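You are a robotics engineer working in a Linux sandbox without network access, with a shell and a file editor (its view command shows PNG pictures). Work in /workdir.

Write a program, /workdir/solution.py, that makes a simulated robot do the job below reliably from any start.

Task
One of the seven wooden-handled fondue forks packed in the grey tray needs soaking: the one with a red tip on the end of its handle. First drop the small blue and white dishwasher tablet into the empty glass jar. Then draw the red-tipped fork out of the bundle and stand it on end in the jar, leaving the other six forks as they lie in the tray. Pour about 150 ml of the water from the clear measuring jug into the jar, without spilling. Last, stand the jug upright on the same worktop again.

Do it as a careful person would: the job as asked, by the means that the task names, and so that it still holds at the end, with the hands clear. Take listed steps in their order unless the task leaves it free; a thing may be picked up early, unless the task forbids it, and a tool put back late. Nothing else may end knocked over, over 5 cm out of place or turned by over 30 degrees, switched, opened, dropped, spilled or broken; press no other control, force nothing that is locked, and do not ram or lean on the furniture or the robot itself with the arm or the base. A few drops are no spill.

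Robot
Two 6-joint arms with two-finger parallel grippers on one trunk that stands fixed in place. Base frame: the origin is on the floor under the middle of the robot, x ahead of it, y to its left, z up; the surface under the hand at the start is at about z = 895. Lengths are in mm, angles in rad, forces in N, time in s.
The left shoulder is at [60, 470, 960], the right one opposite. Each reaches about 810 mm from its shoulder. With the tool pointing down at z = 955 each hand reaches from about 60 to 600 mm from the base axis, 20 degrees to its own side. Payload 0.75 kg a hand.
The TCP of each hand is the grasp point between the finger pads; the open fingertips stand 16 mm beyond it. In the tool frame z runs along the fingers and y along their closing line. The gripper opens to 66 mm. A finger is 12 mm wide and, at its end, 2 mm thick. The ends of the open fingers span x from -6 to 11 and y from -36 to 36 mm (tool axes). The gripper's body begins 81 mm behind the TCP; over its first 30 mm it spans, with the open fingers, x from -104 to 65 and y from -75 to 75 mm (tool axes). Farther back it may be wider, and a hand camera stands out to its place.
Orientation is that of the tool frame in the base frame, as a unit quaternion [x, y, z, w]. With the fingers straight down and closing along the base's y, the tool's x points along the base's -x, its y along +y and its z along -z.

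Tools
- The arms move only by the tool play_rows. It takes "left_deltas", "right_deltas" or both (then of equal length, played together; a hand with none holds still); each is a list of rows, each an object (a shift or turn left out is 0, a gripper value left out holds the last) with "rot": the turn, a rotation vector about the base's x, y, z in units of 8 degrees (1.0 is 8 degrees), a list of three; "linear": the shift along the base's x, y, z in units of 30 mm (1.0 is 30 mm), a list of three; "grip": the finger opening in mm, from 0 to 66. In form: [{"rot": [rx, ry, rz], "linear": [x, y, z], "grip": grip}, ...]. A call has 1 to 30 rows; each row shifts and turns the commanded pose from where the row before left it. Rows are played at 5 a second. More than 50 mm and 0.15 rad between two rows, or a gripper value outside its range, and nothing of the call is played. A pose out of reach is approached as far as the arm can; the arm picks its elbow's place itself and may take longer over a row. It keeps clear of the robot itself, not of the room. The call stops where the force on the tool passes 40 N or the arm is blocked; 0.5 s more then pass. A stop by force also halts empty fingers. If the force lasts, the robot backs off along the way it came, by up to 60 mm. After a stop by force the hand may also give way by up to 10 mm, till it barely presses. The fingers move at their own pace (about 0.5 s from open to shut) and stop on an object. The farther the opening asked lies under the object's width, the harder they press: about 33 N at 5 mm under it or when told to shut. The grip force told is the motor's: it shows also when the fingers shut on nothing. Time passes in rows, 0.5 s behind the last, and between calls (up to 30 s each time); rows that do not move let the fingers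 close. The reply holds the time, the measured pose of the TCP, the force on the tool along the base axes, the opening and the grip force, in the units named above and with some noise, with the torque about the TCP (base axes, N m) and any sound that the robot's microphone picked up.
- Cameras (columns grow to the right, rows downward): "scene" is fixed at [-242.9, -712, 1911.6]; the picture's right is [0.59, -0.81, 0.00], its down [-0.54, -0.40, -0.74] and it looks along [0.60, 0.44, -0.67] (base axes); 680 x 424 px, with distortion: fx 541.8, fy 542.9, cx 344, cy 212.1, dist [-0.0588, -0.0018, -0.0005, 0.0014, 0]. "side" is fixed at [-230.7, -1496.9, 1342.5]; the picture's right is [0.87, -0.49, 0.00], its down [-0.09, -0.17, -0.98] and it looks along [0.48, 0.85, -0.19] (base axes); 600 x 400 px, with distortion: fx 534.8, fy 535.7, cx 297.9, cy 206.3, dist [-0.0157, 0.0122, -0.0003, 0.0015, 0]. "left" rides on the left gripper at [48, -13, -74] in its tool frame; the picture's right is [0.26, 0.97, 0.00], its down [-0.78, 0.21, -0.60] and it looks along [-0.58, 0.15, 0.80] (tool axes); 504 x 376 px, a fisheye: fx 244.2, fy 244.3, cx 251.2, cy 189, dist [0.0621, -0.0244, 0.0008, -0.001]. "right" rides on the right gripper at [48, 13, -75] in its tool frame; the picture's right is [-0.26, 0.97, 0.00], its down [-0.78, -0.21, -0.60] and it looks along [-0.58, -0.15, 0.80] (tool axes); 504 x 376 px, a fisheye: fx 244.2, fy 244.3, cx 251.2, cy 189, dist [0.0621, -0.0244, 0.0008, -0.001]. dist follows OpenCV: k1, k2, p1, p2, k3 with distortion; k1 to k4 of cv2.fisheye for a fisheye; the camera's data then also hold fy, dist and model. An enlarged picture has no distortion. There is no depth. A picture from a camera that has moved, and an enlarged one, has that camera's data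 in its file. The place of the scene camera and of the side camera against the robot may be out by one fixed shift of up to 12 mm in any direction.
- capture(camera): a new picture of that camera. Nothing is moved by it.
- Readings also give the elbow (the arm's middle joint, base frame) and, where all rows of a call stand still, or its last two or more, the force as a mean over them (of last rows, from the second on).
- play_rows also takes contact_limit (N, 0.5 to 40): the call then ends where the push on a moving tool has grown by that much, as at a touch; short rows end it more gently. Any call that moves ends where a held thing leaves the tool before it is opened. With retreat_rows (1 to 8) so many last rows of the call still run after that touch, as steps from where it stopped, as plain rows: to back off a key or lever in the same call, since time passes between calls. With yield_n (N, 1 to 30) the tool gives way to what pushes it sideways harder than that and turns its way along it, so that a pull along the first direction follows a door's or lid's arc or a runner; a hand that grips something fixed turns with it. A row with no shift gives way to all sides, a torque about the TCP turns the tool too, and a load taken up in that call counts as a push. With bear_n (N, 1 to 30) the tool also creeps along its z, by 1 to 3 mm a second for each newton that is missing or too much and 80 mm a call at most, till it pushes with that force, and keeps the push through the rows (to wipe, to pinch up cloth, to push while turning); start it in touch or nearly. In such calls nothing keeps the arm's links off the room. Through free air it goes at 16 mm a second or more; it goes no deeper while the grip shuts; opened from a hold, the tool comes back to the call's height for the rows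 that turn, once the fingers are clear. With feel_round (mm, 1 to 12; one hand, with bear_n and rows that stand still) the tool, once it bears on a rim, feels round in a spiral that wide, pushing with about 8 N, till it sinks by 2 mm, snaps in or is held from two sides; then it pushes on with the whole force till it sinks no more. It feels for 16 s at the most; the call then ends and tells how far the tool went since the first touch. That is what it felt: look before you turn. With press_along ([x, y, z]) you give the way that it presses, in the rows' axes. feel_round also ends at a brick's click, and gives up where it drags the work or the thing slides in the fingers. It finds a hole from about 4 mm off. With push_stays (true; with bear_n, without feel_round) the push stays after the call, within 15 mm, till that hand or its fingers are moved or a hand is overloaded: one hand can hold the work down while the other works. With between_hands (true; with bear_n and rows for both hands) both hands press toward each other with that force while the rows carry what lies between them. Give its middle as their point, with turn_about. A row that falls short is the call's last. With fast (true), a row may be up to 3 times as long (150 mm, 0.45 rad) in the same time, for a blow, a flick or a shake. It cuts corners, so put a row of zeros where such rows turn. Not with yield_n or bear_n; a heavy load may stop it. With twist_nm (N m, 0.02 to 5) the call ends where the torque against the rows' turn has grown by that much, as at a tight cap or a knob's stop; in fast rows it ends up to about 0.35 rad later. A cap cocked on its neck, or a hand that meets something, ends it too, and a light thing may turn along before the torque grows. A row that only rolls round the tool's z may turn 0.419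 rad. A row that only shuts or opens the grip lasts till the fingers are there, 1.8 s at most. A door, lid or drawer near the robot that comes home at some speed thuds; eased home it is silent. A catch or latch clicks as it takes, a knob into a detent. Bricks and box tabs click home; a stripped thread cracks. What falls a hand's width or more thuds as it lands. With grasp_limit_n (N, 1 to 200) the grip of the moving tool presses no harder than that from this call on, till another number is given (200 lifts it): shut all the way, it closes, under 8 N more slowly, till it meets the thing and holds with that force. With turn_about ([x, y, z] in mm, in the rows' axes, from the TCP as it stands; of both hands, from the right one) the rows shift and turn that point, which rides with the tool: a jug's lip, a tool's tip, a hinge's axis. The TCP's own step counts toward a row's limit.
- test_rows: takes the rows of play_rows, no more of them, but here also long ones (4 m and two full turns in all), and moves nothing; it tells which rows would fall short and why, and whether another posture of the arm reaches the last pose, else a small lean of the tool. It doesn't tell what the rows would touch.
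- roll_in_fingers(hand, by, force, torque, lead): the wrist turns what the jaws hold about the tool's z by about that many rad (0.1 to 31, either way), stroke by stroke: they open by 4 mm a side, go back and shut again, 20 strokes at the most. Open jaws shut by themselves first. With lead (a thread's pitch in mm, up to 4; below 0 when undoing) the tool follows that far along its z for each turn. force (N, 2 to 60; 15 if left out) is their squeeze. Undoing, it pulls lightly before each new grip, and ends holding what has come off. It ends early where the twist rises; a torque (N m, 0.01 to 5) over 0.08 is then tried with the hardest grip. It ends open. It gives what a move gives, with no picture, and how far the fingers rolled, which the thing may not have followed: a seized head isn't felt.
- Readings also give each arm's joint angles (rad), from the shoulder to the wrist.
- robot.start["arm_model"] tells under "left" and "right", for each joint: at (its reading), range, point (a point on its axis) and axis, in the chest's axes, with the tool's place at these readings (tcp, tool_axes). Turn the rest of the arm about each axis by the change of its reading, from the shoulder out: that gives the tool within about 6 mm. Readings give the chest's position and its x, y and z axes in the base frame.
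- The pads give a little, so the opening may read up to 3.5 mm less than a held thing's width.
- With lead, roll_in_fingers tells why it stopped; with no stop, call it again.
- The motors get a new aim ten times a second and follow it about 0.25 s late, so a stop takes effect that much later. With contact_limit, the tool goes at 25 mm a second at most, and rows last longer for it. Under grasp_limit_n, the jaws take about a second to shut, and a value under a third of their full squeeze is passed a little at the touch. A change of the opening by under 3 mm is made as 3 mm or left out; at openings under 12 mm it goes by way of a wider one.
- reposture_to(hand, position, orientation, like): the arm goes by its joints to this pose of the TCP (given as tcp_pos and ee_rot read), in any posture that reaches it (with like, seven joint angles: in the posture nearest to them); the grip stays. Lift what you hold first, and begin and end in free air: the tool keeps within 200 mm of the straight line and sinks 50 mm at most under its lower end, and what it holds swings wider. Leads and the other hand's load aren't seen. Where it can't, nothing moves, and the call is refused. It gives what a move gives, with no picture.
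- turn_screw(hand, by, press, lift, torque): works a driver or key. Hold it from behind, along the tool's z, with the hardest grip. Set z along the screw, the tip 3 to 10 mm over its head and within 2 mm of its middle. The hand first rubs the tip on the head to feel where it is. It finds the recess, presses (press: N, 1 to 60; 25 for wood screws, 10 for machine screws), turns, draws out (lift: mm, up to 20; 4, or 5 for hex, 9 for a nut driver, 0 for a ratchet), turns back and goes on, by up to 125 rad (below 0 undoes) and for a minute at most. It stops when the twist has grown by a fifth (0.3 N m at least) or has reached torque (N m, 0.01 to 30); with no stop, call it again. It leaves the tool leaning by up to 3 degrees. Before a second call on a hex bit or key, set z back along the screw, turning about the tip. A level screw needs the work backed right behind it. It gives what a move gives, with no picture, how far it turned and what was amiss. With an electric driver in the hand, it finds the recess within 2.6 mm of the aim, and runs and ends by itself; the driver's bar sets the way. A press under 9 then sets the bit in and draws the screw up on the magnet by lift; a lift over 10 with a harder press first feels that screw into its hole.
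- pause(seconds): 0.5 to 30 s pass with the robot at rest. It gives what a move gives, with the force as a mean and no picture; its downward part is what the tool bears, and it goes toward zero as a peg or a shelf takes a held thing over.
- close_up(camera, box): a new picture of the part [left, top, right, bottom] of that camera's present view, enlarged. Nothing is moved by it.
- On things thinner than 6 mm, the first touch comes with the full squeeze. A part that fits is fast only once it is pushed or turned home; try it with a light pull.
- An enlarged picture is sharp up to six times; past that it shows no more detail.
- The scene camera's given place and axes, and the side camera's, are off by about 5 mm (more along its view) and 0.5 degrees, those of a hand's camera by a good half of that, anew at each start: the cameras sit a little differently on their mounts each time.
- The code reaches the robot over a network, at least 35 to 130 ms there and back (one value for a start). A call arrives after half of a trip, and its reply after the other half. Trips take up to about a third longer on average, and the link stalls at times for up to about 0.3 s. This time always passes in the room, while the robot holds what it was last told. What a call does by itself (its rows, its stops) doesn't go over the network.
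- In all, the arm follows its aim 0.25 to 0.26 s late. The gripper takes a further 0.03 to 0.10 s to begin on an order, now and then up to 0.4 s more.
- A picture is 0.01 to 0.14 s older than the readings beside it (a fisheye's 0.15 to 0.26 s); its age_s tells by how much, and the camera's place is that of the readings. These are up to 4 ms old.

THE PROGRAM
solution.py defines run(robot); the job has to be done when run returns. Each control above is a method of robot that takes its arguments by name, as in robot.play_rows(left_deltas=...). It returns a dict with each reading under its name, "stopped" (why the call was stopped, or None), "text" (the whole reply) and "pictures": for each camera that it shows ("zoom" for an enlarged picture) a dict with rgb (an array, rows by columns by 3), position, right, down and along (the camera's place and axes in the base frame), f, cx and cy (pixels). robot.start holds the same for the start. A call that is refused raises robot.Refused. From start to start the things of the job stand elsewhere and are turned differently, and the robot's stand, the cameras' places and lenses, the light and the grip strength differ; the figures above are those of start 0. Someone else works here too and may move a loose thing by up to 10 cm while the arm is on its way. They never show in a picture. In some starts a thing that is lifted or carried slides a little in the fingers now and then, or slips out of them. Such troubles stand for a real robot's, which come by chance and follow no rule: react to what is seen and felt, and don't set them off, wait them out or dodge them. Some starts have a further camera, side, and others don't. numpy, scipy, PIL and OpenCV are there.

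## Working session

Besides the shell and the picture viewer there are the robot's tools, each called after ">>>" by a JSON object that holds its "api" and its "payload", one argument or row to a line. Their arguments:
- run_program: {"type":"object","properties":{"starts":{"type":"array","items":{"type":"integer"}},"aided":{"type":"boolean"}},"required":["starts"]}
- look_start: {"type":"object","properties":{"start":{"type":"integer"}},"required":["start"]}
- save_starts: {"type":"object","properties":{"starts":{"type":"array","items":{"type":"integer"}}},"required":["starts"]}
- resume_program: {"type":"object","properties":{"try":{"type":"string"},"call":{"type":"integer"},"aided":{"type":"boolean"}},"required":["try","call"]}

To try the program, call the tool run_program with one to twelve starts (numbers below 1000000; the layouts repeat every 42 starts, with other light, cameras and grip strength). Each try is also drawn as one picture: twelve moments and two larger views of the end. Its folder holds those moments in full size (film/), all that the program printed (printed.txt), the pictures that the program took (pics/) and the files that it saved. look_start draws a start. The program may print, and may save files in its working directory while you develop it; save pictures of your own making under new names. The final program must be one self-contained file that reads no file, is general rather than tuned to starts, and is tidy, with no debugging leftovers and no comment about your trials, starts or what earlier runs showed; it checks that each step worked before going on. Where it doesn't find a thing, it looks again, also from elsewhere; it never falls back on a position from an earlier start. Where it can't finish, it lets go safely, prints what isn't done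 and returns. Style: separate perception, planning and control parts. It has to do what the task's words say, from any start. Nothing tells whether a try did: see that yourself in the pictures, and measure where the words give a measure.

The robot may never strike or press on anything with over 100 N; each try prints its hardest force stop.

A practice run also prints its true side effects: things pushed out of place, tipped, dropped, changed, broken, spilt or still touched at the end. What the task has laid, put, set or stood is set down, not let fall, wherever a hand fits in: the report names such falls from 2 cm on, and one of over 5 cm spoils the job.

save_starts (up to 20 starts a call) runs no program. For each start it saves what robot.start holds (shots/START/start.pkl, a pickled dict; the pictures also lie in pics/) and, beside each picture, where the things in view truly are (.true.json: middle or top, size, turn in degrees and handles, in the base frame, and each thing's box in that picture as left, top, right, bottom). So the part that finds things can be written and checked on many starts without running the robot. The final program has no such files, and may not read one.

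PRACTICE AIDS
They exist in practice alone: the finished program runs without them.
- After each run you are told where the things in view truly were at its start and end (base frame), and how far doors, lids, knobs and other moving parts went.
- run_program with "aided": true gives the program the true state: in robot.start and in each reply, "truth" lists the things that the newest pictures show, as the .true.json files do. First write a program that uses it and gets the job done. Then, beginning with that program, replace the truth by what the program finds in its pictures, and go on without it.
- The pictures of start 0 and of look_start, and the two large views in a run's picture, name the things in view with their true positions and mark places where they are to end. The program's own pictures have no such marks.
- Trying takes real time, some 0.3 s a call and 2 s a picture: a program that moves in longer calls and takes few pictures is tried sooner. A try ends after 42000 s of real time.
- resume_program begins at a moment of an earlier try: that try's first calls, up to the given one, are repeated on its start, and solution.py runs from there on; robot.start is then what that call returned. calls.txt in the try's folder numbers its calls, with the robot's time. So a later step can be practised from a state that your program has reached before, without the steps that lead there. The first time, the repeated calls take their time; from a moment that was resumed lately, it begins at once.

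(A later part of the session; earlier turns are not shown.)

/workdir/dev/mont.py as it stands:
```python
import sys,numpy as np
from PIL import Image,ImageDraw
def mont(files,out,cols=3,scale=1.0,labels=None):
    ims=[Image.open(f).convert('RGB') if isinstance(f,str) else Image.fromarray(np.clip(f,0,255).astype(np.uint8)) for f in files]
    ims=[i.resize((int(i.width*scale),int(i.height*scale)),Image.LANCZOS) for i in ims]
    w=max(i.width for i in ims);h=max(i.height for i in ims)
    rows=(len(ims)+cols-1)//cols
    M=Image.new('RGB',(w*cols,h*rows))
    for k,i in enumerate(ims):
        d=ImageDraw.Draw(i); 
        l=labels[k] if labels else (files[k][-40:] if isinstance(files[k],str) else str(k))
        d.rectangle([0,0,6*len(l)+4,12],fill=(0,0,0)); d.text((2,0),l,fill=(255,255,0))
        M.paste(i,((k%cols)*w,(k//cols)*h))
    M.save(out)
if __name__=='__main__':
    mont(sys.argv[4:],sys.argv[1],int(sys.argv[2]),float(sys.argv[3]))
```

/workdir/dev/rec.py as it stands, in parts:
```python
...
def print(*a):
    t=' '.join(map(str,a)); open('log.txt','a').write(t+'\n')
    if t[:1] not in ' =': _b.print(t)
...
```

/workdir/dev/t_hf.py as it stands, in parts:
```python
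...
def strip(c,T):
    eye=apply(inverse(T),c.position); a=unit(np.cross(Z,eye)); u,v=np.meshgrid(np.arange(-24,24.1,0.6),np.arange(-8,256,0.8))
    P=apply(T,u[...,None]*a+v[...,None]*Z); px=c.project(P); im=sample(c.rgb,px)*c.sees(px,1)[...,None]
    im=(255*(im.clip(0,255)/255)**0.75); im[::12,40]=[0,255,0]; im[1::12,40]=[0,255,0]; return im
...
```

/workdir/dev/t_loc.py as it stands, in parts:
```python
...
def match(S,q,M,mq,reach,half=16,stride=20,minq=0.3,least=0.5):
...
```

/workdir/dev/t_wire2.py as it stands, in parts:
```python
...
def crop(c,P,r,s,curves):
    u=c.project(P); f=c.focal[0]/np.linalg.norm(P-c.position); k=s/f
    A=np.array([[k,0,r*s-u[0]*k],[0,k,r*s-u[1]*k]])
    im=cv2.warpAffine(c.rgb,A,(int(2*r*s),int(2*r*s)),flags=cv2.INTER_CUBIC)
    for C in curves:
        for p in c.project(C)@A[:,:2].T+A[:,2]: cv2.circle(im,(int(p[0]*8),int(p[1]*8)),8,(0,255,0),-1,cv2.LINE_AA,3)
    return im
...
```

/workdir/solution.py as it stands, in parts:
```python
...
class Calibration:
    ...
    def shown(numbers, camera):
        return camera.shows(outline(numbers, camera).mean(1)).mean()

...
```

```bash
cd /workdir && cat parts/m_arm.py; cat exp/probe.py; cat dev/build.sh dev/final.sh dev/rec.py
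```

```text
# ======================================================================================
# Control: one arm
# ======================================================================================


class Trouble(Exception):
    """A step that did not work."""


class Stopped(Trouble):
    """A move that the robot broke off for the force that it reckoned."""


class Moved(Trouble):
    """A thing that is no longer where it was seen."""

    def __init__(self, thing):
        super().__init__(f"the {thing} has been moved")


class Arm:
    """Moves one arm along true joint angles, making up for its offsets and its joints' friction."""

    TURN_AS_MM = 150.0
    JOINT_SPEED = 0.85
    EMPTY = 1.3  # fingers that have shut farther than this hold nothing

    def __init__(self, robot, side):
        self.robot, self.side = robot, side
        start = robot.start
        self.nominal = Kinematics(start["arm_model"][side], np.array(start["chest position"], float))
        self.kinematics = copy.copy(self.nominal)
        self.load = None
        self.holding = False  # whether the loss of the load breaks a move off
        self.note(start)
        self.command = self.read.copy()
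        self.mount = inverse(self.read) @ Camera(start["pictures"][side]).T
        self.offsets = np.zeros(6)  # true joint angles less their readings
        self.way = np.zeros(6)  # the direction in which each joint last moved

    def note(self, reply):
        side = self.side
        self.read = pose(Rotation.from_quat(reply[side + "_ee_rot"]).as_matrix(), reply[side + "_tcp_pos"])
        q = self.kinematics.from_reading(reply[side + "_joint angles"])
        self.q_read = q + self.joint_step(q, difference(self.read, self.nominal.forward(q)))
        self.opening = reply[side + "_grip_width"]
        self.force = np.array(reply.get(side + "_mean force", reply[side + "_force"]), float)  #DBG
        if reply.get("stopped"):
            self.command, self.way = self.read.copy(), np.zeros(6)
            raise (Stopped if "force" in reply["stopped"] else Trouble)(f"the {side} arm was {reply['stopped']}")
        if self.holding and self.opening < self.EMPTY:
            raise Trouble(f"the {side} hand has lost what it held")

    def adopt(self, calibration):
        self.offsets, shift, self.mount = calibration.parts()
        self.kinematics.shoulder = self.nominal.shoulder + shift

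    @property
    def q(self):
        return self.q_read + self.offsets

    @property
    def pose(self):
        return self.kinematics.forward(self.q)

    @property
    def held(self):
        """The shape of the load in the tool's frame."""
        return placed(inverse(self.load.grasp), self.load.body) if self.load else NO_BALLS

    @property
    def burdened(self):
        return bool(self.load) and self.load.body is JUG_BALLS

    def joint_step(self, q, six):
        elbow, wrist, T, axes = self.kinematics.chain(q)
        pivots = np.array([self.kinematics.shoulder] * 2 + [elbow] + [wrist] * 3)
        J = np.r_[np.cross(axes, T[:3, 3] - pivots).T, self.TURN_AS_MM * axes.T]
        return np.linalg.solve(J.T @ J + 15.0 ** 2 * np.eye(6), J.T @ np.r_[six[:3], self.TURN_AS_MM * six[3:]])

    def slop(self, q):
        """How far each joint's command turns back before the joint follows; that grows with what the joint bears."""
        reach = np.linalg.norm((self.kinematics.chain(q)[1] - self.kinematics.shoulder)[:2])
        bare = np.array([0.25, np.clip(reach / 200, 1.1, 2.3), 0.8, 0.2, 0.4, 0.25])
        return (bare + self.burdened * np.array([0.05, 0.5, 0.15, 0.15, 0.05, 0.1])) * DEG

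    @property
    def lead(self):
        """How far each joint's command is ahead of its reading."""
        return self.joint_step(self.q_read, difference(self.command, self.read))

    def _row(self, q_command):
        step = difference(self.nominal.forward(q_command), self.command)
        step /= max(np.linalg.norm(step[:3]) / 49, np.linalg.norm(step[3:]) / 0.148, 1)
        self.command = nudged(self.command, step)
        return {"linear": (step[:3] / 30).tolist(), "rot": (step[3:] / (8 * DEG)).tolist()}

    def _play(self, rows, **options):
        self.note(self.robot.play_rows(**{self.side + "_deltas": rows}, **options))

    def _timed(self, path, speed, turn_speed):
        """The path as runs of at most 28 rows, each of which starts and ends gently."""
        path = np.concatenate([np.linspace(a, b, int(np.abs(b - a).max() / 0.02) + 2)[:-1]
                               for a, b in zip(path, path[1:])] + [path[-1:]])
        T = self.kinematics.forward(path)
        shift = np.linalg.norm(np.diff(T[:, :3, 3], axis=0), axis=1)
        turn = np.linalg.norm(np.diff(T[:, :3, :3], axis=0), axis=(1, 2)) / np.sqrt(2)
        seconds = np.max([shift / speed, turn / turn_speed, np.abs(np.diff(path, axis=0)).max(1) / self.JOINT_SPEED], 0)
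        clock = np.r_[0, np.cumsum(5 * seconds + 1e-9)]
        count = int(np.ceil(clock[-1] / 24))
        runs = []
        for begin, end in zip(np.linspace(0, clock[-1], count + 1), np.linspace(0, clock[-1], count + 1)[1:]):
            rows = int(np.ceil(end - begin)) + (3 if end - begin > 1 else 0)
            pace = np.minimum(np.minimum(np.arange(rows) + 1, rows - np.arange(rows)), 4)
            ticks = begin + (end - begin) * np.cumsum(pace) / pace.sum()
            runs.append(np.column_stack([np.interp(ticks, clock, joint) for joint in path.T]))
        return runs

    def follow(self, path, speed=180.0, turn_speed=0.55, grip=None, rest=1, play=1.0):
        """Go through true joint angles from where the arm stands; play is the share of the slop that is made up for."""
        for run in self._timed(np.vstack([self.q, path]), speed, turn_speed):
            lead = needed = self.lead
            turning_point, rows = self.q, []
            for index, q in enumerate(run):
                change = q - turning_point
                moved = np.abs(change) > 0.06 * DEG
                way = np.where(moved, np.sign(change), self.way)
                needed = needed + (way - self.way) * self.slop(q) * play / 2
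                gently = len(run) > 14 and index < len(run) - 1
                lead = lead + np.clip(needed - lead, -0.8 * DEG, 0.8 * DEG) if gently else needed
                self.way, turning_point = way, np.where(moved, q, turning_point)
                rows.append(self._row(q - self.offsets + lead))
            if grip is not None:
                rows[0]["grip"], grip = float(grip), None
            self._play(rows + [{}] * rest)

    def joints_along(self, poses):
        """Joint angles for poses that follow one another, in the posture that the arm has."""
        path = self.kinematics.track(np.array(poses), self.q)
        if self.kinematics.slack(path).min() < 0:
            raise Trouble(f"the {self.side} arm cannot reach that far")
        return path

    def straight(self, T, speed=60.0, play=1.0):
        step = difference(T, self.pose)
        count = int(max(np.linalg.norm(step[:3]) / 10, np.linalg.norm(step[3:]) / 0.05)) + 1
        poses = [between(self.pose, T, t) for t in np.linspace(0, 1, count + 1)[1:]]
        self.follow(self.joints_along(poses), speed, 0.4, play=play)

    def settle(self, T, within=1.5, tries=6):
        """Creep up on a pose, till the tool is within some mm of it."""
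        for _ in range(tries):
            if apart(T, self.pose) < within and askew(T, self.pose) < within * 0.6 * DEG:
                break
            self.straight(T, play=0.7)

    def creep(self, T, way, step=6.0, aside=1.5):
        """Go to a pose along a direction in short steps, keeping to the line; tells how far short it was held up."""
        lost = 0.0
        for _ in range(int(apart(T, self.pose) / step) + 10):
            error = T[:3, 3] - self.pose[:3, 3]
            left = error @ way
            off = np.linalg.norm(error - left * way)
            if lost == 0:
                idle = self.lead - self.way * self.slop(self.q) / 2
            if (left < 1 and off < aside) or lost > 11:
                break
            advance = min(left, step if off < aside else step / 3)
            self.straight(shifted(T, (advance - left) * way), speed=40, play=0.8)
            gained = left - (T[:3, 3] - self.pose[:3, 3]) @ way
            lost = lost + advance - gained if gained < 0.5 * advance else 0.0
        if lost > 4:  # take the push back
            self.way = np.zeros(6)
            self._play([self._row(self.q_read + idle), {}])
        return (T[:3, 3] - self.pose[:3, 3]) @ way

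    def grip(self, opening):
        self._play([{"grip": float(opening)}, {}])
        return self.opening

    def wait(self, seconds):
        self.note(self.robot.pause(seconds=seconds))
def run(robot):
    s = robot.start
    print(s["text"][:1500])
    for t in s.get("truth", []):
        if "jug" in str(t): print(t)
    r = robot.pause(seconds=0.5)
    print(r["text"][:1500])
    r = robot.capture(camera="scene")
    for t in r.get("truth", []):
        if "jug" in str(t): print(t)
#!/bin/bash
cd /workdir; cat parts/*.py "$@" > solution.py; python3 -m py_compile solution.py && wc -l solution.py
#!/bin/bash
cd /workdir; cat parts/*.py | grep -v '#DBG' > ${1:-solution.py}; python3 -m py_compile ${1:-solution.py} && wc -l ${1:-solution.py}


import pickle as _pickle, gc as _gc, builtins as _b
class _Rec:
    def __init__(s,robot,resume=None):
        s.r=robot; s.Refused=robot.Refused; s.old=[]
        if resume:
            s.old=_pickle.load(open('/workdir/runs/%s/rec.pkl'%resume[0],'rb'))[:resume[1]+1]
            s.log=[s.old.pop(0)]; s.start=s._full(s.log[0][2])
        else:
            s.start=robot.start; s.log=[('start',{},s._strip(robot.start))]
        s.replay=bool(resume)
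    def _strip(s,r):
        r=dict(r)
        if 'pictures' in r: r['pictures']={k:dict(p,rgb=cv2.imencode('.png',p['rgb'])[1]) for k,p in r['pictures'].items()}
        return r
    def _full(s,r):
        r=dict(r)
        if 'pictures' in r: r['pictures']={k:dict(p,rgb=cv2.imdecode(p['rgb'],1)) for k,p in r['pictures'].items()}
        return r
    def _fix(s):
        for a in [o for o in _gc.get_objects() if isinstance(o,Arm)]:
            h=a.side; rd=lambda r:pose(Rotation.from_quat(r[h+'_ee_rot']).as_matrix(),r[h+'_tcp_pos']); C=rd(s.start)
            for n,k,r in s.log[1:]:
                for row in k.get(h+'_deltas',[]):
                    C=nudged(C,np.r_[30*np.array(row.get('linear',[0,0,0])),8*DEG*np.array(row.get('rot',[0,0,0]))])
                if h+'_deltas' in k and r['stopped']: C=rd(r)
            a.command=C
    def __getattr__(s,n):
        def f(**k):
            if s.old:
                e=s.old.pop(0); assert e[0]==n,('replay differs at',len(s.log),e[0],n); s.log.append(e); r=s._full(e[2])
                if not s.old: s._fix(); print('--- live from call',len(s.log))
            else:
                r=getattr(s.r,n)(**k); s.log.append((n,k,s._strip(r)))
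            s.last=r; return r
        return f
_run=run
def run(robot):
    r=_Rec(robot,globals().get('RESUME'))
    try: _run(r)
    finally: _pickle.dump(r.log,open('rec.pkl','wb'))
def print(*a):
    t=' '.join(map(str,a)); open('log.txt','a').write(t+'\n')
    if t[:1] not in ' =': _b.print(t)
_SHOTS=[]
def _pack(c): return dict(c.__dict__,rgb=cv2.imencode('.png',c.rgb.clip(0,255).round().astype(np.uint8))[1])
def _spy(name):
    f=globals()[name]
    def g(*a,**k):
        r=f(*a,**k); cams=next(x for x in a if isinstance(x,list) and x and isinstance(x[0],Camera))
        _SHOTS.append(dict(i=len(_R[0].log),fn=name,cams=[_pack(c) for c in cams],args=[x.__name__ if callable(x) else x for x in a if not isinstance(x,list)],kw=k,res=r)); return r
    globals()[name]=g
for _n in ('find_vessels','refind_vessel','held_jug','held_fork','refind_tablet','refind_fork','jar_volume'): _spy(_n)
_R=[]; _init=_Rec.__init__
def _i(s,*a): _R.append(s); _init(s,*a)
_Rec.__init__=_i
_run2=run
def run(robot):
    try: _run2(robot)
    finally: _pickle.dump(_SHOTS,open('spy.pkl','wb'))
```

```bash
cd /workdir && cat > exp/probe2.py <<'EOF'
def run(robot):
    s = robot.start
    for k in ("time","left_tcp_pos","left_ee_rot","left_grip_width","left_grip_force","left_force","stopped"): print(k, s.get(k))
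    for cam in ("scene","left"):
        r = robot.capture(camera=cam)
        for t in r.get("truth", []):
            if "jug" in str(t): print(t)
    robot.close_up(camera="left", box=[130, 20, 480, 370])
    r = robot.pause(seconds=0.5)
    print(r["left_grip_width"], r["left_grip_force"], r["left_force"])
EOF
cp exp/probe2.py solution.py; grep -n "LIFT\b *=\|^LIFT\|RIM_OPENING *=\|_HOLDS *=\|CRUISING_HEIGHT" parts/*.py; grep -h "opening\|restage\|pour " runs/0[345]*/log.txt | grep -A1 restage | head -120
```

```text
parts/g_plans.py:9:FORK_OPENING, HANDLE_OPENING, RIM_OPENING = 16.0, 30.0, 30.0
parts/g_plans.py:11:LIFT = 85.0
parts/g_plans.py:12:CRUISING_HEIGHT = 125.0  # of the jug's foot; that leaves room for it to slide and swing in the fingers
parts/g_plans.py:14:POURING_HOLDS = [(80, 20), (80, 30), (80, 40), (90, 20), (90, 30), (100, 20)]
parts/g_plans.py:15:CARRYING_HOLDS = POURING_HOLDS + [(75, 26), (75, 35), (68, 28), (68, 40)]
parts/g_plans.py:274:    for way, height in product((turn, turn - 2 * np.pi * np.sign(turn)), (CRUISING_HEIGHT, 0)):
   restage right [-25. -39. 128.] [ 475. -419.] 160
      opening [7.9, 4.3, 4.3]
   restage right [ 32.  33. 126.] [ 468. -431.] 160
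   restage right [ 15.  44. 126.] [ 468. -434.] 160
      opening [3.4, 3.4, 3.4]
--
   restage right [ -6.  46. 128.] [ 514. -199.] 140
      opening [6.2, 4.3, 4.3]
--
   restage right [-88.  -8.  78.] [ 329. -198.] -120
      opening [11.4, 11.4, 11.4]
--
   restage right [-87.   8.  76.] [ 507. -134.] 0
      opening [9.9, 9.1, 9.1]
--
   restage right [-86.   7.  76.] [544.  21.] 0
      opening [8.2, 8.2, 8.2]
   restage right [-86.   7.  76.] [396.  80.] 0
      opening [8.2, 8.2, 8.2]
--
   restage right [-39. -25. 128.] [342.  32.] -60
      opening [7.6, 7.2, 7.2]
--
   restage right [ -6.  46. 128.] [491. -24.] -140
      opening [6.0, 4.2, 4.2]
--
   restage right [ 15. -44. 126.] [ 491. -373.] -120
      opening [3.1, 3.1, 3.1]
--
   restage right [-86.   8.  78.] [545.  22.] 20
      opening [8.1, 8.1, 8.1]
--
   restage right [ -6.  46. 128.] [ 489. -209.] 160
      opening [6.1, 4.3, 4.3]
--
   restage right [-31.  34. 128.] [ 596. -238.] -20
      opening [6.1, 6.1, 6.1]
--
   restage right [ 14. -44. 128.] [490. -86.] -100
      opening [5.2, 4.4, 4.4]
--
   restage right [-86.   7.  76.] [491. -46.] 0
      opening [8.3, 8.1, 8.1]
--
   restage right [ 31.  34. 128.] [489. -74.] -100
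      opening [5.5, 5.2, 5.2]
--
   restage right [-87.   8.  79.] [325. 122.] -40
      opening [7.5, 7.0, 7.0]
--
   restage right [-25. -39. 128.] [ 455. -249.] 180
      opening [7.8, 7.8, 6.0]
--
   restage right [-86.  -7.  76.] [341. 180.] 100
      opening [8.3, 8.3, 8.0]
--
   restage right [ -6.  46. 128.] [ 489. -121.] 160
      opening [5.1, 4.3, 4.3]
--
   restage right [-86.  -8.  78.] [327. 217.] 120
      opening [8.1, 7.9, 7.9]
--
   restage right [-15.  44. 126.] [ 524. -327.] 0
      opening [3.4, 3.4, 3.4]
--
   restage left [-85.  -7.  77.] [579.  40.] 20
      opening [7.8, 7.8, 7.8]
--
   restage right [-86.  -7.  76.] [501.  22.] 60
      opening [8.4, 8.0, 8.0]
--
   restage right [-88.   8.  79.] [388. 187.] -20
      opening [8.3, 8.0, 8.0]
--
   restage right [-87.  -8.  78.] [393.   5.] 60
      opening [8.3, 8.3, 8.3]
--
   restage right [-87.  -8.  79.] [322. 194.] 120
      opening [7.8, 7.6, 7.6]
--
   restage right [-25. -39. 128.] [ 486. -249.] -40
      opening [7.5, 7.2, 7.2]
--
   restage right [-88.  -8.  78.] [330. 123.] 100
      opening [11.6, 11.6, 11.6]
--
   restage right [-86.   7.  76.] [515. -29.] 0
      opening [8.2, 8.2, 8.4]
--
   restage right [-25. -39. 128.] [ 477. -447.] 160
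      opening [7.9, 6.0, 5.8]
--
   restage right [ 14. -44. 128.] [490. -56.] -100
      opening [5.1, 4.4, 4.4]
--
   restage right [-88.  -8.  78.] [ 381. -345.] 180
      opening [11.4, 11.4, 11.4]
--
   restage right [-86.   8.  79.] [395.  82.] -40
      opening [8.1, 7.9, 7.9]
--
   restage right [-25. -39. 128.] [ 567. -327.] -120
      opening [7.7, 7.1, 7.1]
--
   restage right [ -6.  46. 128.] [ 518. -199.] 140
   restage right [ 31. -34. 128.] [ 487. -243.] 140
      opening [5.4, 5.4, 5.4]
--
   restage right [ 14.  44. 128.] [384.  -8.] -80
      opening [5.2, 4.4, 4.4]
--
   restage right [-86.   8.  79.] [395.  82.] -40
      opening [8.2, 8.0, 8.0]
--
   restage right [-84.   7.  76.] [ 567. -239.] 0
      opening [8.9, 8.7, 8.7]
--
   restage right [ -6.  46. 128.] [ 458. -380.] 180
      opening [6.7, 4.6, 4.6]
--
```

>>> {"api": "resume_program", "payload": {
  "try": "058_start1348",
  "call": 217,
  "aided": true
}}

```text
start 1348: the program ran to its end; ended at 406 s after 4 calls; force stops 0; side effects: measuring jug is still touched; picture: runs/059_start1348/film.png
truly, at the start (base frame, mm): dishwasher tablet middle [314.0, 191.0, 902.0], turned -151.0 degrees; empty jar middle [476.0, 150.0, 957.0], turned -113.0 degrees; fondue fork middle [320.0, 3.0, 916.0], turned -90.0 degrees; empty jar top [476.0, 150.0, 901.0], turned -113.0 degrees; measuring jug middle [501.0, 5.0, 965.0], turned 160.0 degrees; right worktop top [430.0, -300.0, 895.0], turned -90.0 degrees; fondue fork middle [299.0, 3.0, 916.0], turned -90.0 degrees; fondue fork middle [341.0, 3.0, 916.0], turned -90.0 degrees; thermometer button middle [316.0, -632.0, 917.0], slid to -0.0 (shut 0.0, open 5.0); probe thermometer middle [352.0, -731.0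, 904.0], turned -160.0 degrees; kettle switch middle [553.0, -488.0, 933.0], turned to 0.0 degrees (shut 0.0, open 14.0); kettle lid middle [651.0, -435.0, 1110.0], turned to -0.0 degrees (shut 0.0, open 82.0); tap spout middle [605.0, 640.0, 1033.0], turned to 0.0 degrees (shut -25.0, open 55.0); kettle middle [650.0, -463.0, 1009.0], turned -90.0 degrees; top utensil drawer middle [445.0, -555.0, 796.0], slid to 0.0 (shut 0.0, open 410.0); kettle base middle [650.0, -432.0, 906.0], turned -90.0 degrees
truly, at the end (base frame, mm): dishwasher tablet middle [492.0, 149.0, 908.0], turned -112.0 degrees; empty jar middle [476.0, 150.0, 957.0], turned -113.0 degrees; fondue fork middle [491.0, 130.0, 1008.0], turned 127.0 degrees; empty jar top [476.0, 150.0, 901.0], turned -113.0 degrees; measuring jug middle [497.0, -2.0, 978.0], turned 155.0 degrees; right worktop top [430.0, -300.0, 895.0], turned -90.0 degrees; fondue fork middle [299.0, 3.0, 916.0], turned -90.0 degrees; fondue fork middle [341.0, 3.0, 916.0], turned -90.0 degrees; fondue fork middle [383.0, 3.0, 916.0], turned -90.0 degrees; fondue fork middle [362.0, 3.0, 916.0], turned -90.0 degrees; fork tray middle [320.0, 0.0, 910.0], turned 0.0 degrees; fondue fork middle [278.0, 3.0, 916.0], turned -90.0 degrees; fondue fork middle [257.0, 3.0, 916.0], turned -90.0 degrees; wooden block middle [660.0, 15.0, 1005.0], turned -90.0 degrees; top cutlery drawer middle [445.0, 25.0, 796.0], slid to 0.0 (shut 0.0, open 410.0); thermometer button middle [316.0, -632.0, 917.0], slid to -0.0 (shut 0.0, open 5.0)
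truly, parts that move: thermometer button slides from 0 (shut) to 5 (open) mm: -0 at the start, -0 to -0 on the way, -0 at the end; kettle switch turns from 0 (shut) to 14 (open) degrees: 0 at the start, 0 to 0 on the way, 0 at the end; kettle lid turns from 0 (shut) to 82 (open) degrees: -0 at the start, -0 to -0 on the way, -0 at the end; tap spout turns from -25 (shut) to 55 (open) degrees: 0 at the start, 0 to 0 on the way, 0 at the end; top utensil drawer slides from 0 (shut) to 410 (open) mm: 0 at the start, 0 to 0 on the way, 0 at the end; cooker front left knob turns from 180 (shut) to 0 (open) degrees: 180 at the start, 180 to 180 on the way, 180 at the end; kitchen tap lever turns from 0 (shut) to 32 (open) degrees: -0 at the start, -0 to -0 on the way, -0 at the end; top cutlery drawer slides from 0 (shut) to 410 (open) mm: 0 at the start, 0 to 0 on the way, 0 at the end
time 404.4
left_tcp_pos [441.3, -3.0, 1040.5]
left_ee_rot [0.526, 0.781, -0.218, 0.256]
left_grip_width 5.8
left_grip_force 33.4
left_force [-0.3, -0.8, -13.5]
stopped None
{'name': 'measuring jug', 'centre': [497.0, -1.0, 976.0], 'size': [143.0, 96.0, 140.0], 'yaw': 155.0, 'tilt': 3, 'foot_top_z': [902.0, 1050.0], 'handles': [[554.0, -28.0, 983.0]]}
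{'name': 'measuring jug', 'centre': [497.0, -1.0, 976.0], 'size': [143.0, 96.0, 140.0], 'yaw': 155.0, 'tilt': 3, 'foot_top_z': [903.0, 1050.0], 'handles': [[554.0, -28.0, 983.0]]}
5.8 33.3 [2.0, -2.2, -12.6]
```

```bash
cd /workdir
cmp solution.py exp/probe2.py && echo "solution.py is the probe"
```

```text
solution.py is the probe
```

>>> {"api": "resume_program", "payload": {
  "try": "058_start1348",
  "call": 218,
  "aided": true
}}

```text
start 1348: the program ran to its end; ended at 409 s after 4 calls; force stops 0; side effects: measuring jug tipped; spilled 221 ml or g; something was spilt; picture: runs/060_start1348/film.png
truly, at the start (base frame, mm): dishwasher tablet middle [314.0, 191.0, 902.0], turned -151.0 degrees; empty jar middle [476.0, 150.0, 957.0], turned -113.0 degrees; fondue fork middle [320.0, 3.0, 916.0], turned -90.0 degrees; empty jar top [476.0, 150.0, 901.0], turned -113.0 degrees; measuring jug middle [501.0, 5.0, 965.0], turned 160.0 degrees; right worktop top [430.0, -300.0, 895.0], turned -90.0 degrees; fondue fork middle [299.0, 3.0, 916.0], turned -90.0 degrees; fondue fork middle [341.0, 3.0, 916.0], turned -90.0 degrees; thermometer button middle [316.0, -632.0, 917.0], slid to -0.0 (shut 0.0, open 5.0); probe thermometer middle [352.0, -731.0, 904.0], turned -160.0 degrees; kettle switch middle [553.0, -488.0, 933.0], turned to 0.0 degrees (shut 0.0, open 14.0); kettle lid middle [651.0, -435.0, 1110.0], turned to -0.0 degrees (shut 0.0, open 82.0); tap spout middle [605.0, 640.0, 1033.0], turned to 0.0 degrees (shut -25.0, open 55.0); kettle middle [650.0, -463.0, 1009.0], turned -90.0 degrees; top utensil drawer middle [445.0, -555.0, 796.0], slid to 0.0 (shut 0.0, open 410.0); kettle base middle [650.0, -432.0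, 906.0], turned -90.0 degrees
truly, at the end (base frame, mm): dishwasher tablet middle [492.0, 149.0, 908.0], turned -112.0 degrees; empty jar middle [476.0, 150.0, 957.0], turned -113.0 degrees; fondue fork middle [491.0, 130.0, 1008.0], turned 127.0 degrees; empty jar top [476.0, 150.0, 901.0], turned -113.0 degrees; measuring jug middle [456.0, -161.0, 929.0], turned 139.0 degrees; right worktop top [430.0, -300.0, 895.0], turned -90.0 degrees; fondue fork middle [282.0, 8.0, 916.0], turned -94.0 degrees; fondue fork middle [324.0, 5.0, 916.0], turned -95.0 degrees; fondue fork middle [366.0, 1.0, 916.0], turned -94.0 degrees; fondue fork middle [345.0, 3.0, 916.0], turned -94.0 degrees; fork tray middle [300.0, 4.0, 910.0], turned -5.0 degrees; wooden block middle [660.0, 15.0, 1005.0], turned -90.0 degrees; fondue fork middle [261.0, 9.0, 916.0], turned -94.0 degrees; fondue fork middle [241.0, 11.0, 916.0], turned -94.0 degrees; thermometer button middle [316.0, -632.0, 917.0], slid to -0.0 (shut 0.0, open 5.0); probe thermometer middle [352.0, -731.0, 904.0], turned -160.0 degrees
truly, parts that move: thermometer button slides from 0 (shut) to 5 (open) mm: -0 at the start, -0 to -0 on the way, -0 at the end; kettle switch turns from 0 (shut) to 14 (open) degrees: 0 at the start, 0 to 0 on the way, 0 at the end; kettle lid turns from 0 (shut) to 82 (open) degrees: -0 at the start, -0 to -0 on the way, -0 at the end; tap spout turns from -25 (shut) to 55 (open) degrees: 0 at the start, 0 to 0 on the way, 0 at the end; top utensil drawer slides from 0 (shut) to 410 (open) mm: 0 at the start, 0 to 0 on the way, 0 at the end; top cutlery drawer slides from 0 (shut) to 410 (open) mm: 0 at the start, 0 to 0 on the way, 0 at the end
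time 407.1
left_tcp_pos [442.3, -2.6, 1112.5]
left_ee_rot [0.532, 0.772, -0.219, 0.271]
left_grip_width 0.0
left_grip_force 26.2
left_force [-1.2, 1.2, -1.1]
stopped stopped in row 8 (left hand): the held thing left the tool; the commanded pose is now the measured one
{'name': 'measuring jug', 'centre': [456.0, -161.0, 929.0], 'size': [143.0, 96.0, 140.0], 'yaw': 139.0, 'tilt': 88, 'foot_top_z': [851.0, 1008.0], 'handles': [[492.0, -204.0, 901.0]]}
{'name': 'measuring jug', 'centre': [456.0, -161.0, 929.0], 'size': [143.0, 96.0, 140.0], 'yaw': 139.0, 'tilt': 88, 'foot_top_z': [851.0, 1008.0], 'handles': [[492.0, -204.0, 901.0]]}
0.0 25.2 [0.4, 0.5, 0.4]
```

```bash
cd /workdir && cp out/solution_056.py solution.py && md5sum solution.py && ls runs | tail -2 && ls runs/060_start1348/pics runs/059_start1348/pics | tail -30
```

```text
91c6a3f56b3746f83b69cda6dec54b45  solution.py
059_start1348
060_start1348
runs/059_start1348/pics:
253_scene.json
253_scene.png
254_left.json
254_left.png
255_zoom.json
255_zoom.png

runs/060_start1348/pics:
255_scene.json
255_scene.png
256_left.json
256_left.png
257_zoom.json
257_zoom.png
```

```bash
cd /workdir && export OMP_NUM_THREADS=1
R=runs/059_start1348/pics; python3 - <<'EOF'
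import sys; sys.path.insert(0,'dev')
from mont import mont
from PIL import Image
import numpy as np
R='runs/059_start1348/pics/'
s=Image.open(R+'253_scene.png').convert('RGB').crop((190,110,370,290)).resize((600,600),Image.LANCZOS)
mont([R+'254_left.png',R+'255_zoom.png',np.array(s)],'out/p1348b.png',3,1.0,['left','zoom','scene'])
EOF
python3 - <<'EOF'
import glob,re,collections
rows=[]
for f in sorted(glob.glob('/workdir/runs/*/log.txt')):
    L=open(f).read().split('\n')
    for i,l in enumerate(L):
        m=re.match(r'\s+restage (\w+) \[\s*(-?\d+)\.\s+(-?\d+)\.\s+(\d+)\.\]',l)
        if m and int(m.group(4))>110:
            nxt=[]
            for x in L[i+1:i+8]:
                if x.startswith('==') or x.startswith('   found'): break
                nxt.append(x.strip()[:90])
            rows.append((f.split('/')[3],m.group(1),m.group(2),m.group(3),m.group(4),nxt))
for r in rows: print(r)
print(len(rows))
EOF
```

```text
('029_start1050', 'right', '-6', '-46', '128', ['refind [(1.27, [4.2, -4.3])]', 'refind [(1.32, [4.5, -5.5])]', 'opening [6.0, 4.9, 4.9]', 'held 1.1 1 [-7  7  2  3  1  4] tilt 2.7', 'put down [397.   9.] 0.5', 'tablet shares [1.0, 1.0, 1.0, 1.0, 0.62, 0.83, 0.92, 1.0, 1.0]', 'standing votes 6.92 14'])
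('029_start1051', 'right', '-25', '-39', '128', ['refind [(1.22, [-0.4, -0.4])]', 'refind [(1.16, [-0.5, -0.4])]', 'opening [7.2, 4.3, 4.3]', 'held 0.98 99 [-98  38  43  28  23  55] tilt 35.8', 'While pouring the water: the jug has swung round in the fingers.', 'at [204]', 'Given up: there is no room for the jug. Not done: pouring the water.'])
('029_start1054', 'left', '31', '34', '128', ['refind [(1.53, [-0.2, 0.1])]', 'refind [(1.52, [-0.8, 0.4])]', 'opening [5.6, 5.5, 5.5]', 'held 1.29 1 [-5 -2  4 -2  3 -3] tilt 2.2', 'put down [330. 191.] 1.9', 'tablet shares [1.0, 1.0, 1.0, 0.96, 0.75, 1.0, 0.83]', 'standing votes 4.96 14'])
('029_start1057', 'right', '14', '-44', '128', ['refind [(1.28, [0.3, -0.3])]', 'refind [(1.29, [0.2, -0.2])]', 'opening [4.4, 4.4, 4.4]', 'held 1.07 99 [-7 10  6  6  3  3] tilt 1.9', 'put down [383.  -8.] -0.4', 'tablet shares [1.0, 1.0, 0.0, 0.75, 0.96, 0.83, 0.75]', 'standing votes 5.92 10'])
('032_start1051', 'right', '-25', '-39', '128', ['refind 1.23 [0.1, -0.0]', 'refind 1.22 [-0.1, -0.2]', 'opening [7.9, 4.3, 4.3]', 'held 0.85 51 [-26  28   0  12  10   3] tilt 15.4', 'put down [ 475. -419.] 1.9', 'tablet shares [1.0, 0.17, 1.0, 1.0, 1.0, 0.17, 1.0, 1.0, 1.0]', 'standing votes 5.91 10'])
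('032_start1051', 'right', '32', '33', '126', ['refind 1.29 [1.8, -0.0]', 'refind 1.22 [1.6, -0.0]', 'missed 2.6', 'While pouring the water: the fingers missed their hold.', 'at [276]', 'tablet shares [1.0, 0.17, 1.0, 1.0, 1.0, 0.0, 1.0, 1.0, 1.0]', 'standing votes 5.91 10'])
('032_start1051', 'right', '15', '44', '126', ['refind 1.37 [1.2, 0.2]', 'refind 1.27 [0.8, 0.1]', 'opening [3.4, 3.4, 3.4]', 'held 0.85 51 [-12  -8   2  -5   4   2] tilt 3.0', 'put down [ 468. -434.] -1.1', 'tablet shares [1.0, 0.12, 1.0, 1.0, 1.0, 0.17, 1.0, 1.0, 1.0]', 'standing votes 5.91 10'])
('035_start1052', 'right', '-6', '46', '128', ['refind 1.33 [-0.2, 0.8]', 'refind 1.27 [-0.5, 0.8]', 'opening [6.2, 4.3, 4.3]', 'held 0.52 51 [-13 -11   4  -7   1 -20] tilt 2.9', 'put down [ 514. -199.] 0.7', 'tablet shares [1.0, 1.0, 0.96]', 'standing votes 2.93 12'])
('039_start1064', 'right', '-39', '-25', '128', ['refind 1.4 [0.0, -0.3]', 'refind 1.32 [0.3, -0.8]', 'opening [7.6, 7.2, 7.2]', 'held 1.43 1 [-1  6  2  2  0  4] tilt 4.1', 'put down [342.  32.] 0.0', 'wood [56. 57. 59.]', 'tablet shares [0.92, 0.96, 1.0, 0.92, 1.0, 1.0, 0.96, 0.92, 0.75, 0.92]'])
('039_start1069', 'right', '-6', '46', '128', ['refind 1.3 [-0.0, 0.7]', 'refind 1.31 [0.0, 0.7]', 'opening [6.0, 4.2, 4.2]', 'held 0.89 51 [-15 -13   3  -8   1 -11] tilt 2.9', 'put down [491. -24.] 0.8', 'wood [33. 35. 38.]', 'tablet shares [1.0, 1.0, 1.0, 1.0, 1.0]'])
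('039_start1070', 'right', '15', '-44', '126', ['refind 1.47 [1.6, -0.1]', 'refind 1.47 [1.5, -0.1]', 'opening [3.1, 3.1, 3.1]', 'held 1.28 1 [-11   7   5   5   3   7] tilt 1.5', 'put down [ 491. -373.] 0.1', 'wood [59. 59. 58.]', 'tablet shares [0.96, 0.96, 0.96, 0.79, 1.0, 0.62, 0.92, 0.96]'])
('040_start1071', 'right', '-6', '46', '128', ['refind 1.3 [-0.1, 0.9]', 'refind 1.27 [0.1, 0.9]', 'opening [6.1, 4.3, 4.3]', 'held 0.67 51 [-13 -11   5  -7   2 -17] tilt 3.6', 'put down [ 489. -209.] 1.3', 'tablet shares [1.0, 0.96, 1.0, 0.42]', 'standing votes 1.0 12'])
('040_start1073', 'right', '-31', '34', '128', ['refind 1.22 [-0.5, -0.1]', 'refind 1.14 [-0.9, -0.0]', 'opening [6.1, 6.1, 6.1]', 'held 1.14 1 [ 6 -1  3 -2 -3  3] tilt 2.4', 'put down [ 596. -238.] 0.4', 'wood [62. 64. 66.]', 'tablet shares [1.0, 1.0, 1.0, 1.0]'])
('040_start1153', 'right', '14', '-44', '128', ['refind 1.37 [0.9, -0.2]', 'refind 1.26 [1.0, -0.2]', 'opening [5.2, 4.4, 4.4]', 'held 1.42 1 [-9  9  5  6  4  3] tilt 2.4', 'put down [490. -86.] -0.6', 'wood [68. 70. 71.]', 'tablet shares [0.58, 0.58, 0.88, 0.71, 0.38, 0.75, 0.71]'])
('041_start1078', 'right', '31', '34', '128', ['refind 1.29 [-0.2, 0.4]', 'refind 1.23 [-0.3, 0.4]', 'opening [5.5, 5.2, 5.2]', 'held 1.06 1 [-8 -4  5 -3  5 -2] tilt 1.1', 'put down [489. -74.] 0.2', 'tablet shares [0.71, 0.71, 1.0, 1.0, 1.0, 0.21, 0.67, 1.0, 0.5]', 'wood [80. 78. 76.]'])
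('042_start1082', 'right', '-25', '-39', '128', ['refind 1.31 [0.1, 3.1]', 'refind 1.3 [0.1, 2.7]', 'opening [7.8, 7.8, 6.0]', 'held 1.19 51 [-20  15   4   7   7   6] tilt 10.6', 'Going on slowly: the right arm was stopped in row 12 (right hand): the force on the tool p', 'While pouring the water: the right arm was stopped in row 6 (right hand): the force on the', 'at [260]'])
('042_start1084', 'right', '-6', '46', '128', ['refind 1.23 [-0.1, 1.3]', 'refind 1.15 [-0.6, 1.3]', 'opening [5.1, 4.3, 4.3]', 'held 0.79 51 [ -8 -11   4  -7   1  -7] tilt 3.0', 'put down [ 489. -121.] 1.7', 'tablet shares [1.0, 1.0, 0.5, 0.67, 0.71, 1.0, 0.75, 1.0]', 'wood [31. 29. 29.]'])
('042_start1159', 'right', '-15', '44', '126', ['refind 1.28 [-2.1, 2.8]', 'refind 1.28 [-2.0, 3.2]', 'opening [3.4, 3.4, 3.4]', 'held 1.11 51 [ 13 -13   4  -7  -2   7] tilt 2.8', 'put down [ 524. -327.] -0.4', 'tablet shares [0.83, 0.92, 1.0, 1.0, 0.96, 1.0, 0.71, 1.0, 1.0]', 'standing votes 2.35 rival 0 10'])
('047_start1166', 'right', '-25', '-39', '128', ['refind 1.36 [0.5, 2.3]', 'refind 1.31 [0.3, 2.2]', 'opening [7.5, 7.2, 7.2]', 'held 1.39 1 [-3  6  4  3  1  0] tilt 3.4', 'put down [ 486. -249.] 1.7', 'tablet shares [0.71, 0.67, 0.71, 0.71, 1.0, 1.0, 1.0, 0.75]', 'wood [74. 72. 69.]'])
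('049_start1093', 'right', '-25', '-39', '128', ['refind 1.28 [0.0, 0.9]', 'refind 1.18 [0.1, 1.1]', 'opening [7.9, 6.0, 5.8]', 'held 1.28 163 [-17  11   2   5   5   8] tilt 8.1', 'held 1.21 1 [-2  4 -1  2  0  1] tilt 1.4', 'put down [ 477. -447.] 3.3', 'Given up: the jar or the jug is nowhere to be seen. Not done: pouring the water.'])
('049_start1111', 'right', '14', '-44', '128', ['refind 1.41 [1.0, -0.2]', 'refind 1.31 [0.7, -0.1]', 'opening [5.1, 4.4, 4.4]', 'held 1.33 1 [-8  9  2  5  3  2] tilt 1.7', 'held 1.35 1 [0 0 3 0 0 0] tilt 0.6', 'put down [490. -56.] 0.5', 'tablet shares [0.96, 0.92, 1.0, 1.0, 1.0, 1.0, 1.0]'])
('050_start1135', 'right', '-25', '-39', '128', ['refind 1.27 [-0.3, 0.5]', 'refind 1.18 [-0.5, 0.5]', 'opening [7.7, 7.1, 7.1]', 'held 1.12 1 [-3  6  3  3  0  1] tilt 3.1', 'held 1.35 1 [-4  1  1  0  2  2] tilt 2.3', 'put down [ 567. -327.] 2.7', 'tablet shares [1.0, 1.0, 1.0, 1.0, 0.58, 1.0, 1.0, 1.0, 0.0, 0.96, 0.96, 1.0]'])
('050_start1220', 'right', '-6', '46', '128', ['refind 1.3 [-0.4, 0.9]', 'refind 1.26 [-0.4, 0.9]', 'While pouring the water: the right arm was stopped in row 6 (right hand): the held thing l', 'at [211]', 'tablet shares [0.92, 0.58, 1.0]', 'standing votes 1.98 rival 0 12', 'levels [46.4, 46.4, 47.4, 47.3, 46.8, 47.7, 47.9]'])
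('050_start1220', 'right', '31', '-34', '128', ['refind 1.23 [-0.1, -0.0]', 'refind 1.19 [-0.4, 0.5]', 'opening [5.4, 5.4, 5.4]', 'held 0.84 163 [-6  4  1  2  2  2] tilt 1.6', 'held 1.1 1 [1 0 4 0 0 0] tilt 0.8', 'put down [ 487. -243.] -0.7', 'tablet shares [0.92, 0.58, 1.0]'])
('050_start1225', 'right', '14', '44', '128', ['refind 1.24 [0.9, -1.1]', 'refind 1.24 [0.9, -0.8]', 'opening [5.2, 4.4, 4.4]', 'held 1.07 1 [-8 -6  2 -4  4 -2] tilt 2.3', 'held 1.17 1 [ 0 -1  4 -1  0  1] tilt 1.1', 'put down [384.  -8.] -0.1', 'tablet shares [0.83, 0.83, 0.33, 0.0, 1.0, 0.96, 0.92, 0.71]'])
('051_start1218', 'right', '-6', '46', '128', ['refind 1.19 [2.0, -1.0]', 'refind 1.2 [2.1, -1.0]', 'opening [6.7, 4.6, 4.6]', 'held 0.55 163 [ 57   5   2   8 -28 -17] tilt 29.6', 'held 0.7 163 [-101    9    7    7   45    7] tilt 47.4', 'put down [ 458. -380.] 0.5', 'tablet shares [0.96, 0.92, 0.92, 0.96, 1.0]'])
('051_start1222', 'left', '31', '34', '128', ['refind 1.48 [-0.5, 1.2]', 'refind 1.47 [-1.1, 1.3]', 'opening [5.6, 5.6, 5.6]', 'held 1.09 1 [-9 -4 -1 -3  5 -3] tilt 1.7', 'held 1.12 1 [2 0 7 0 0 0] tilt 0.9', 'put down [359. 252.] -1.4', 'tablet shares [0.92, 1.0, 0.92, 0.5, 0.79, 0.96, 0.62]'])
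('055_start1270', 'right', '32', '-33', '126', ['refind 1.53 [1.3, 0.7]', 'refind 1.5 [1.1, 0.1]', 'opening [2.8, 2.8, 2.8]', 'held 1.2 1 [-5  3  4  3  2  3] tilt 1.4', 'held 1.17 1 [ 0  0 -1  0 -1  0] tilt 1.1', 'put down [ 486. -343.] 0.9', 'tablet shares [0.67, 0.67, 0.92, 1.0, 0.83, 0.62, 0.79, 0.67]'])
('055_start1285', 'right', '-15', '44', '126', ['refind 1.31 [-0.9, 1.0]', 'refind 1.28 [-0.9, 1.6]', 'opening [3.5, 3.5, 3.5]', 'held 1.1 163 [ 11 -11   5  -6  -2   6] tilt 0.3', 'held 1.21 1 [ 0  1  1  0 -1  1] tilt 2.3', 'put down [373. -87.] 1.7', 'tablet shares [0.58, 0.62, 0.62, 0.67, 0.58, 0.75, 0.58, 0.46, 1.0, 0.04, 0.54]'])
29
```

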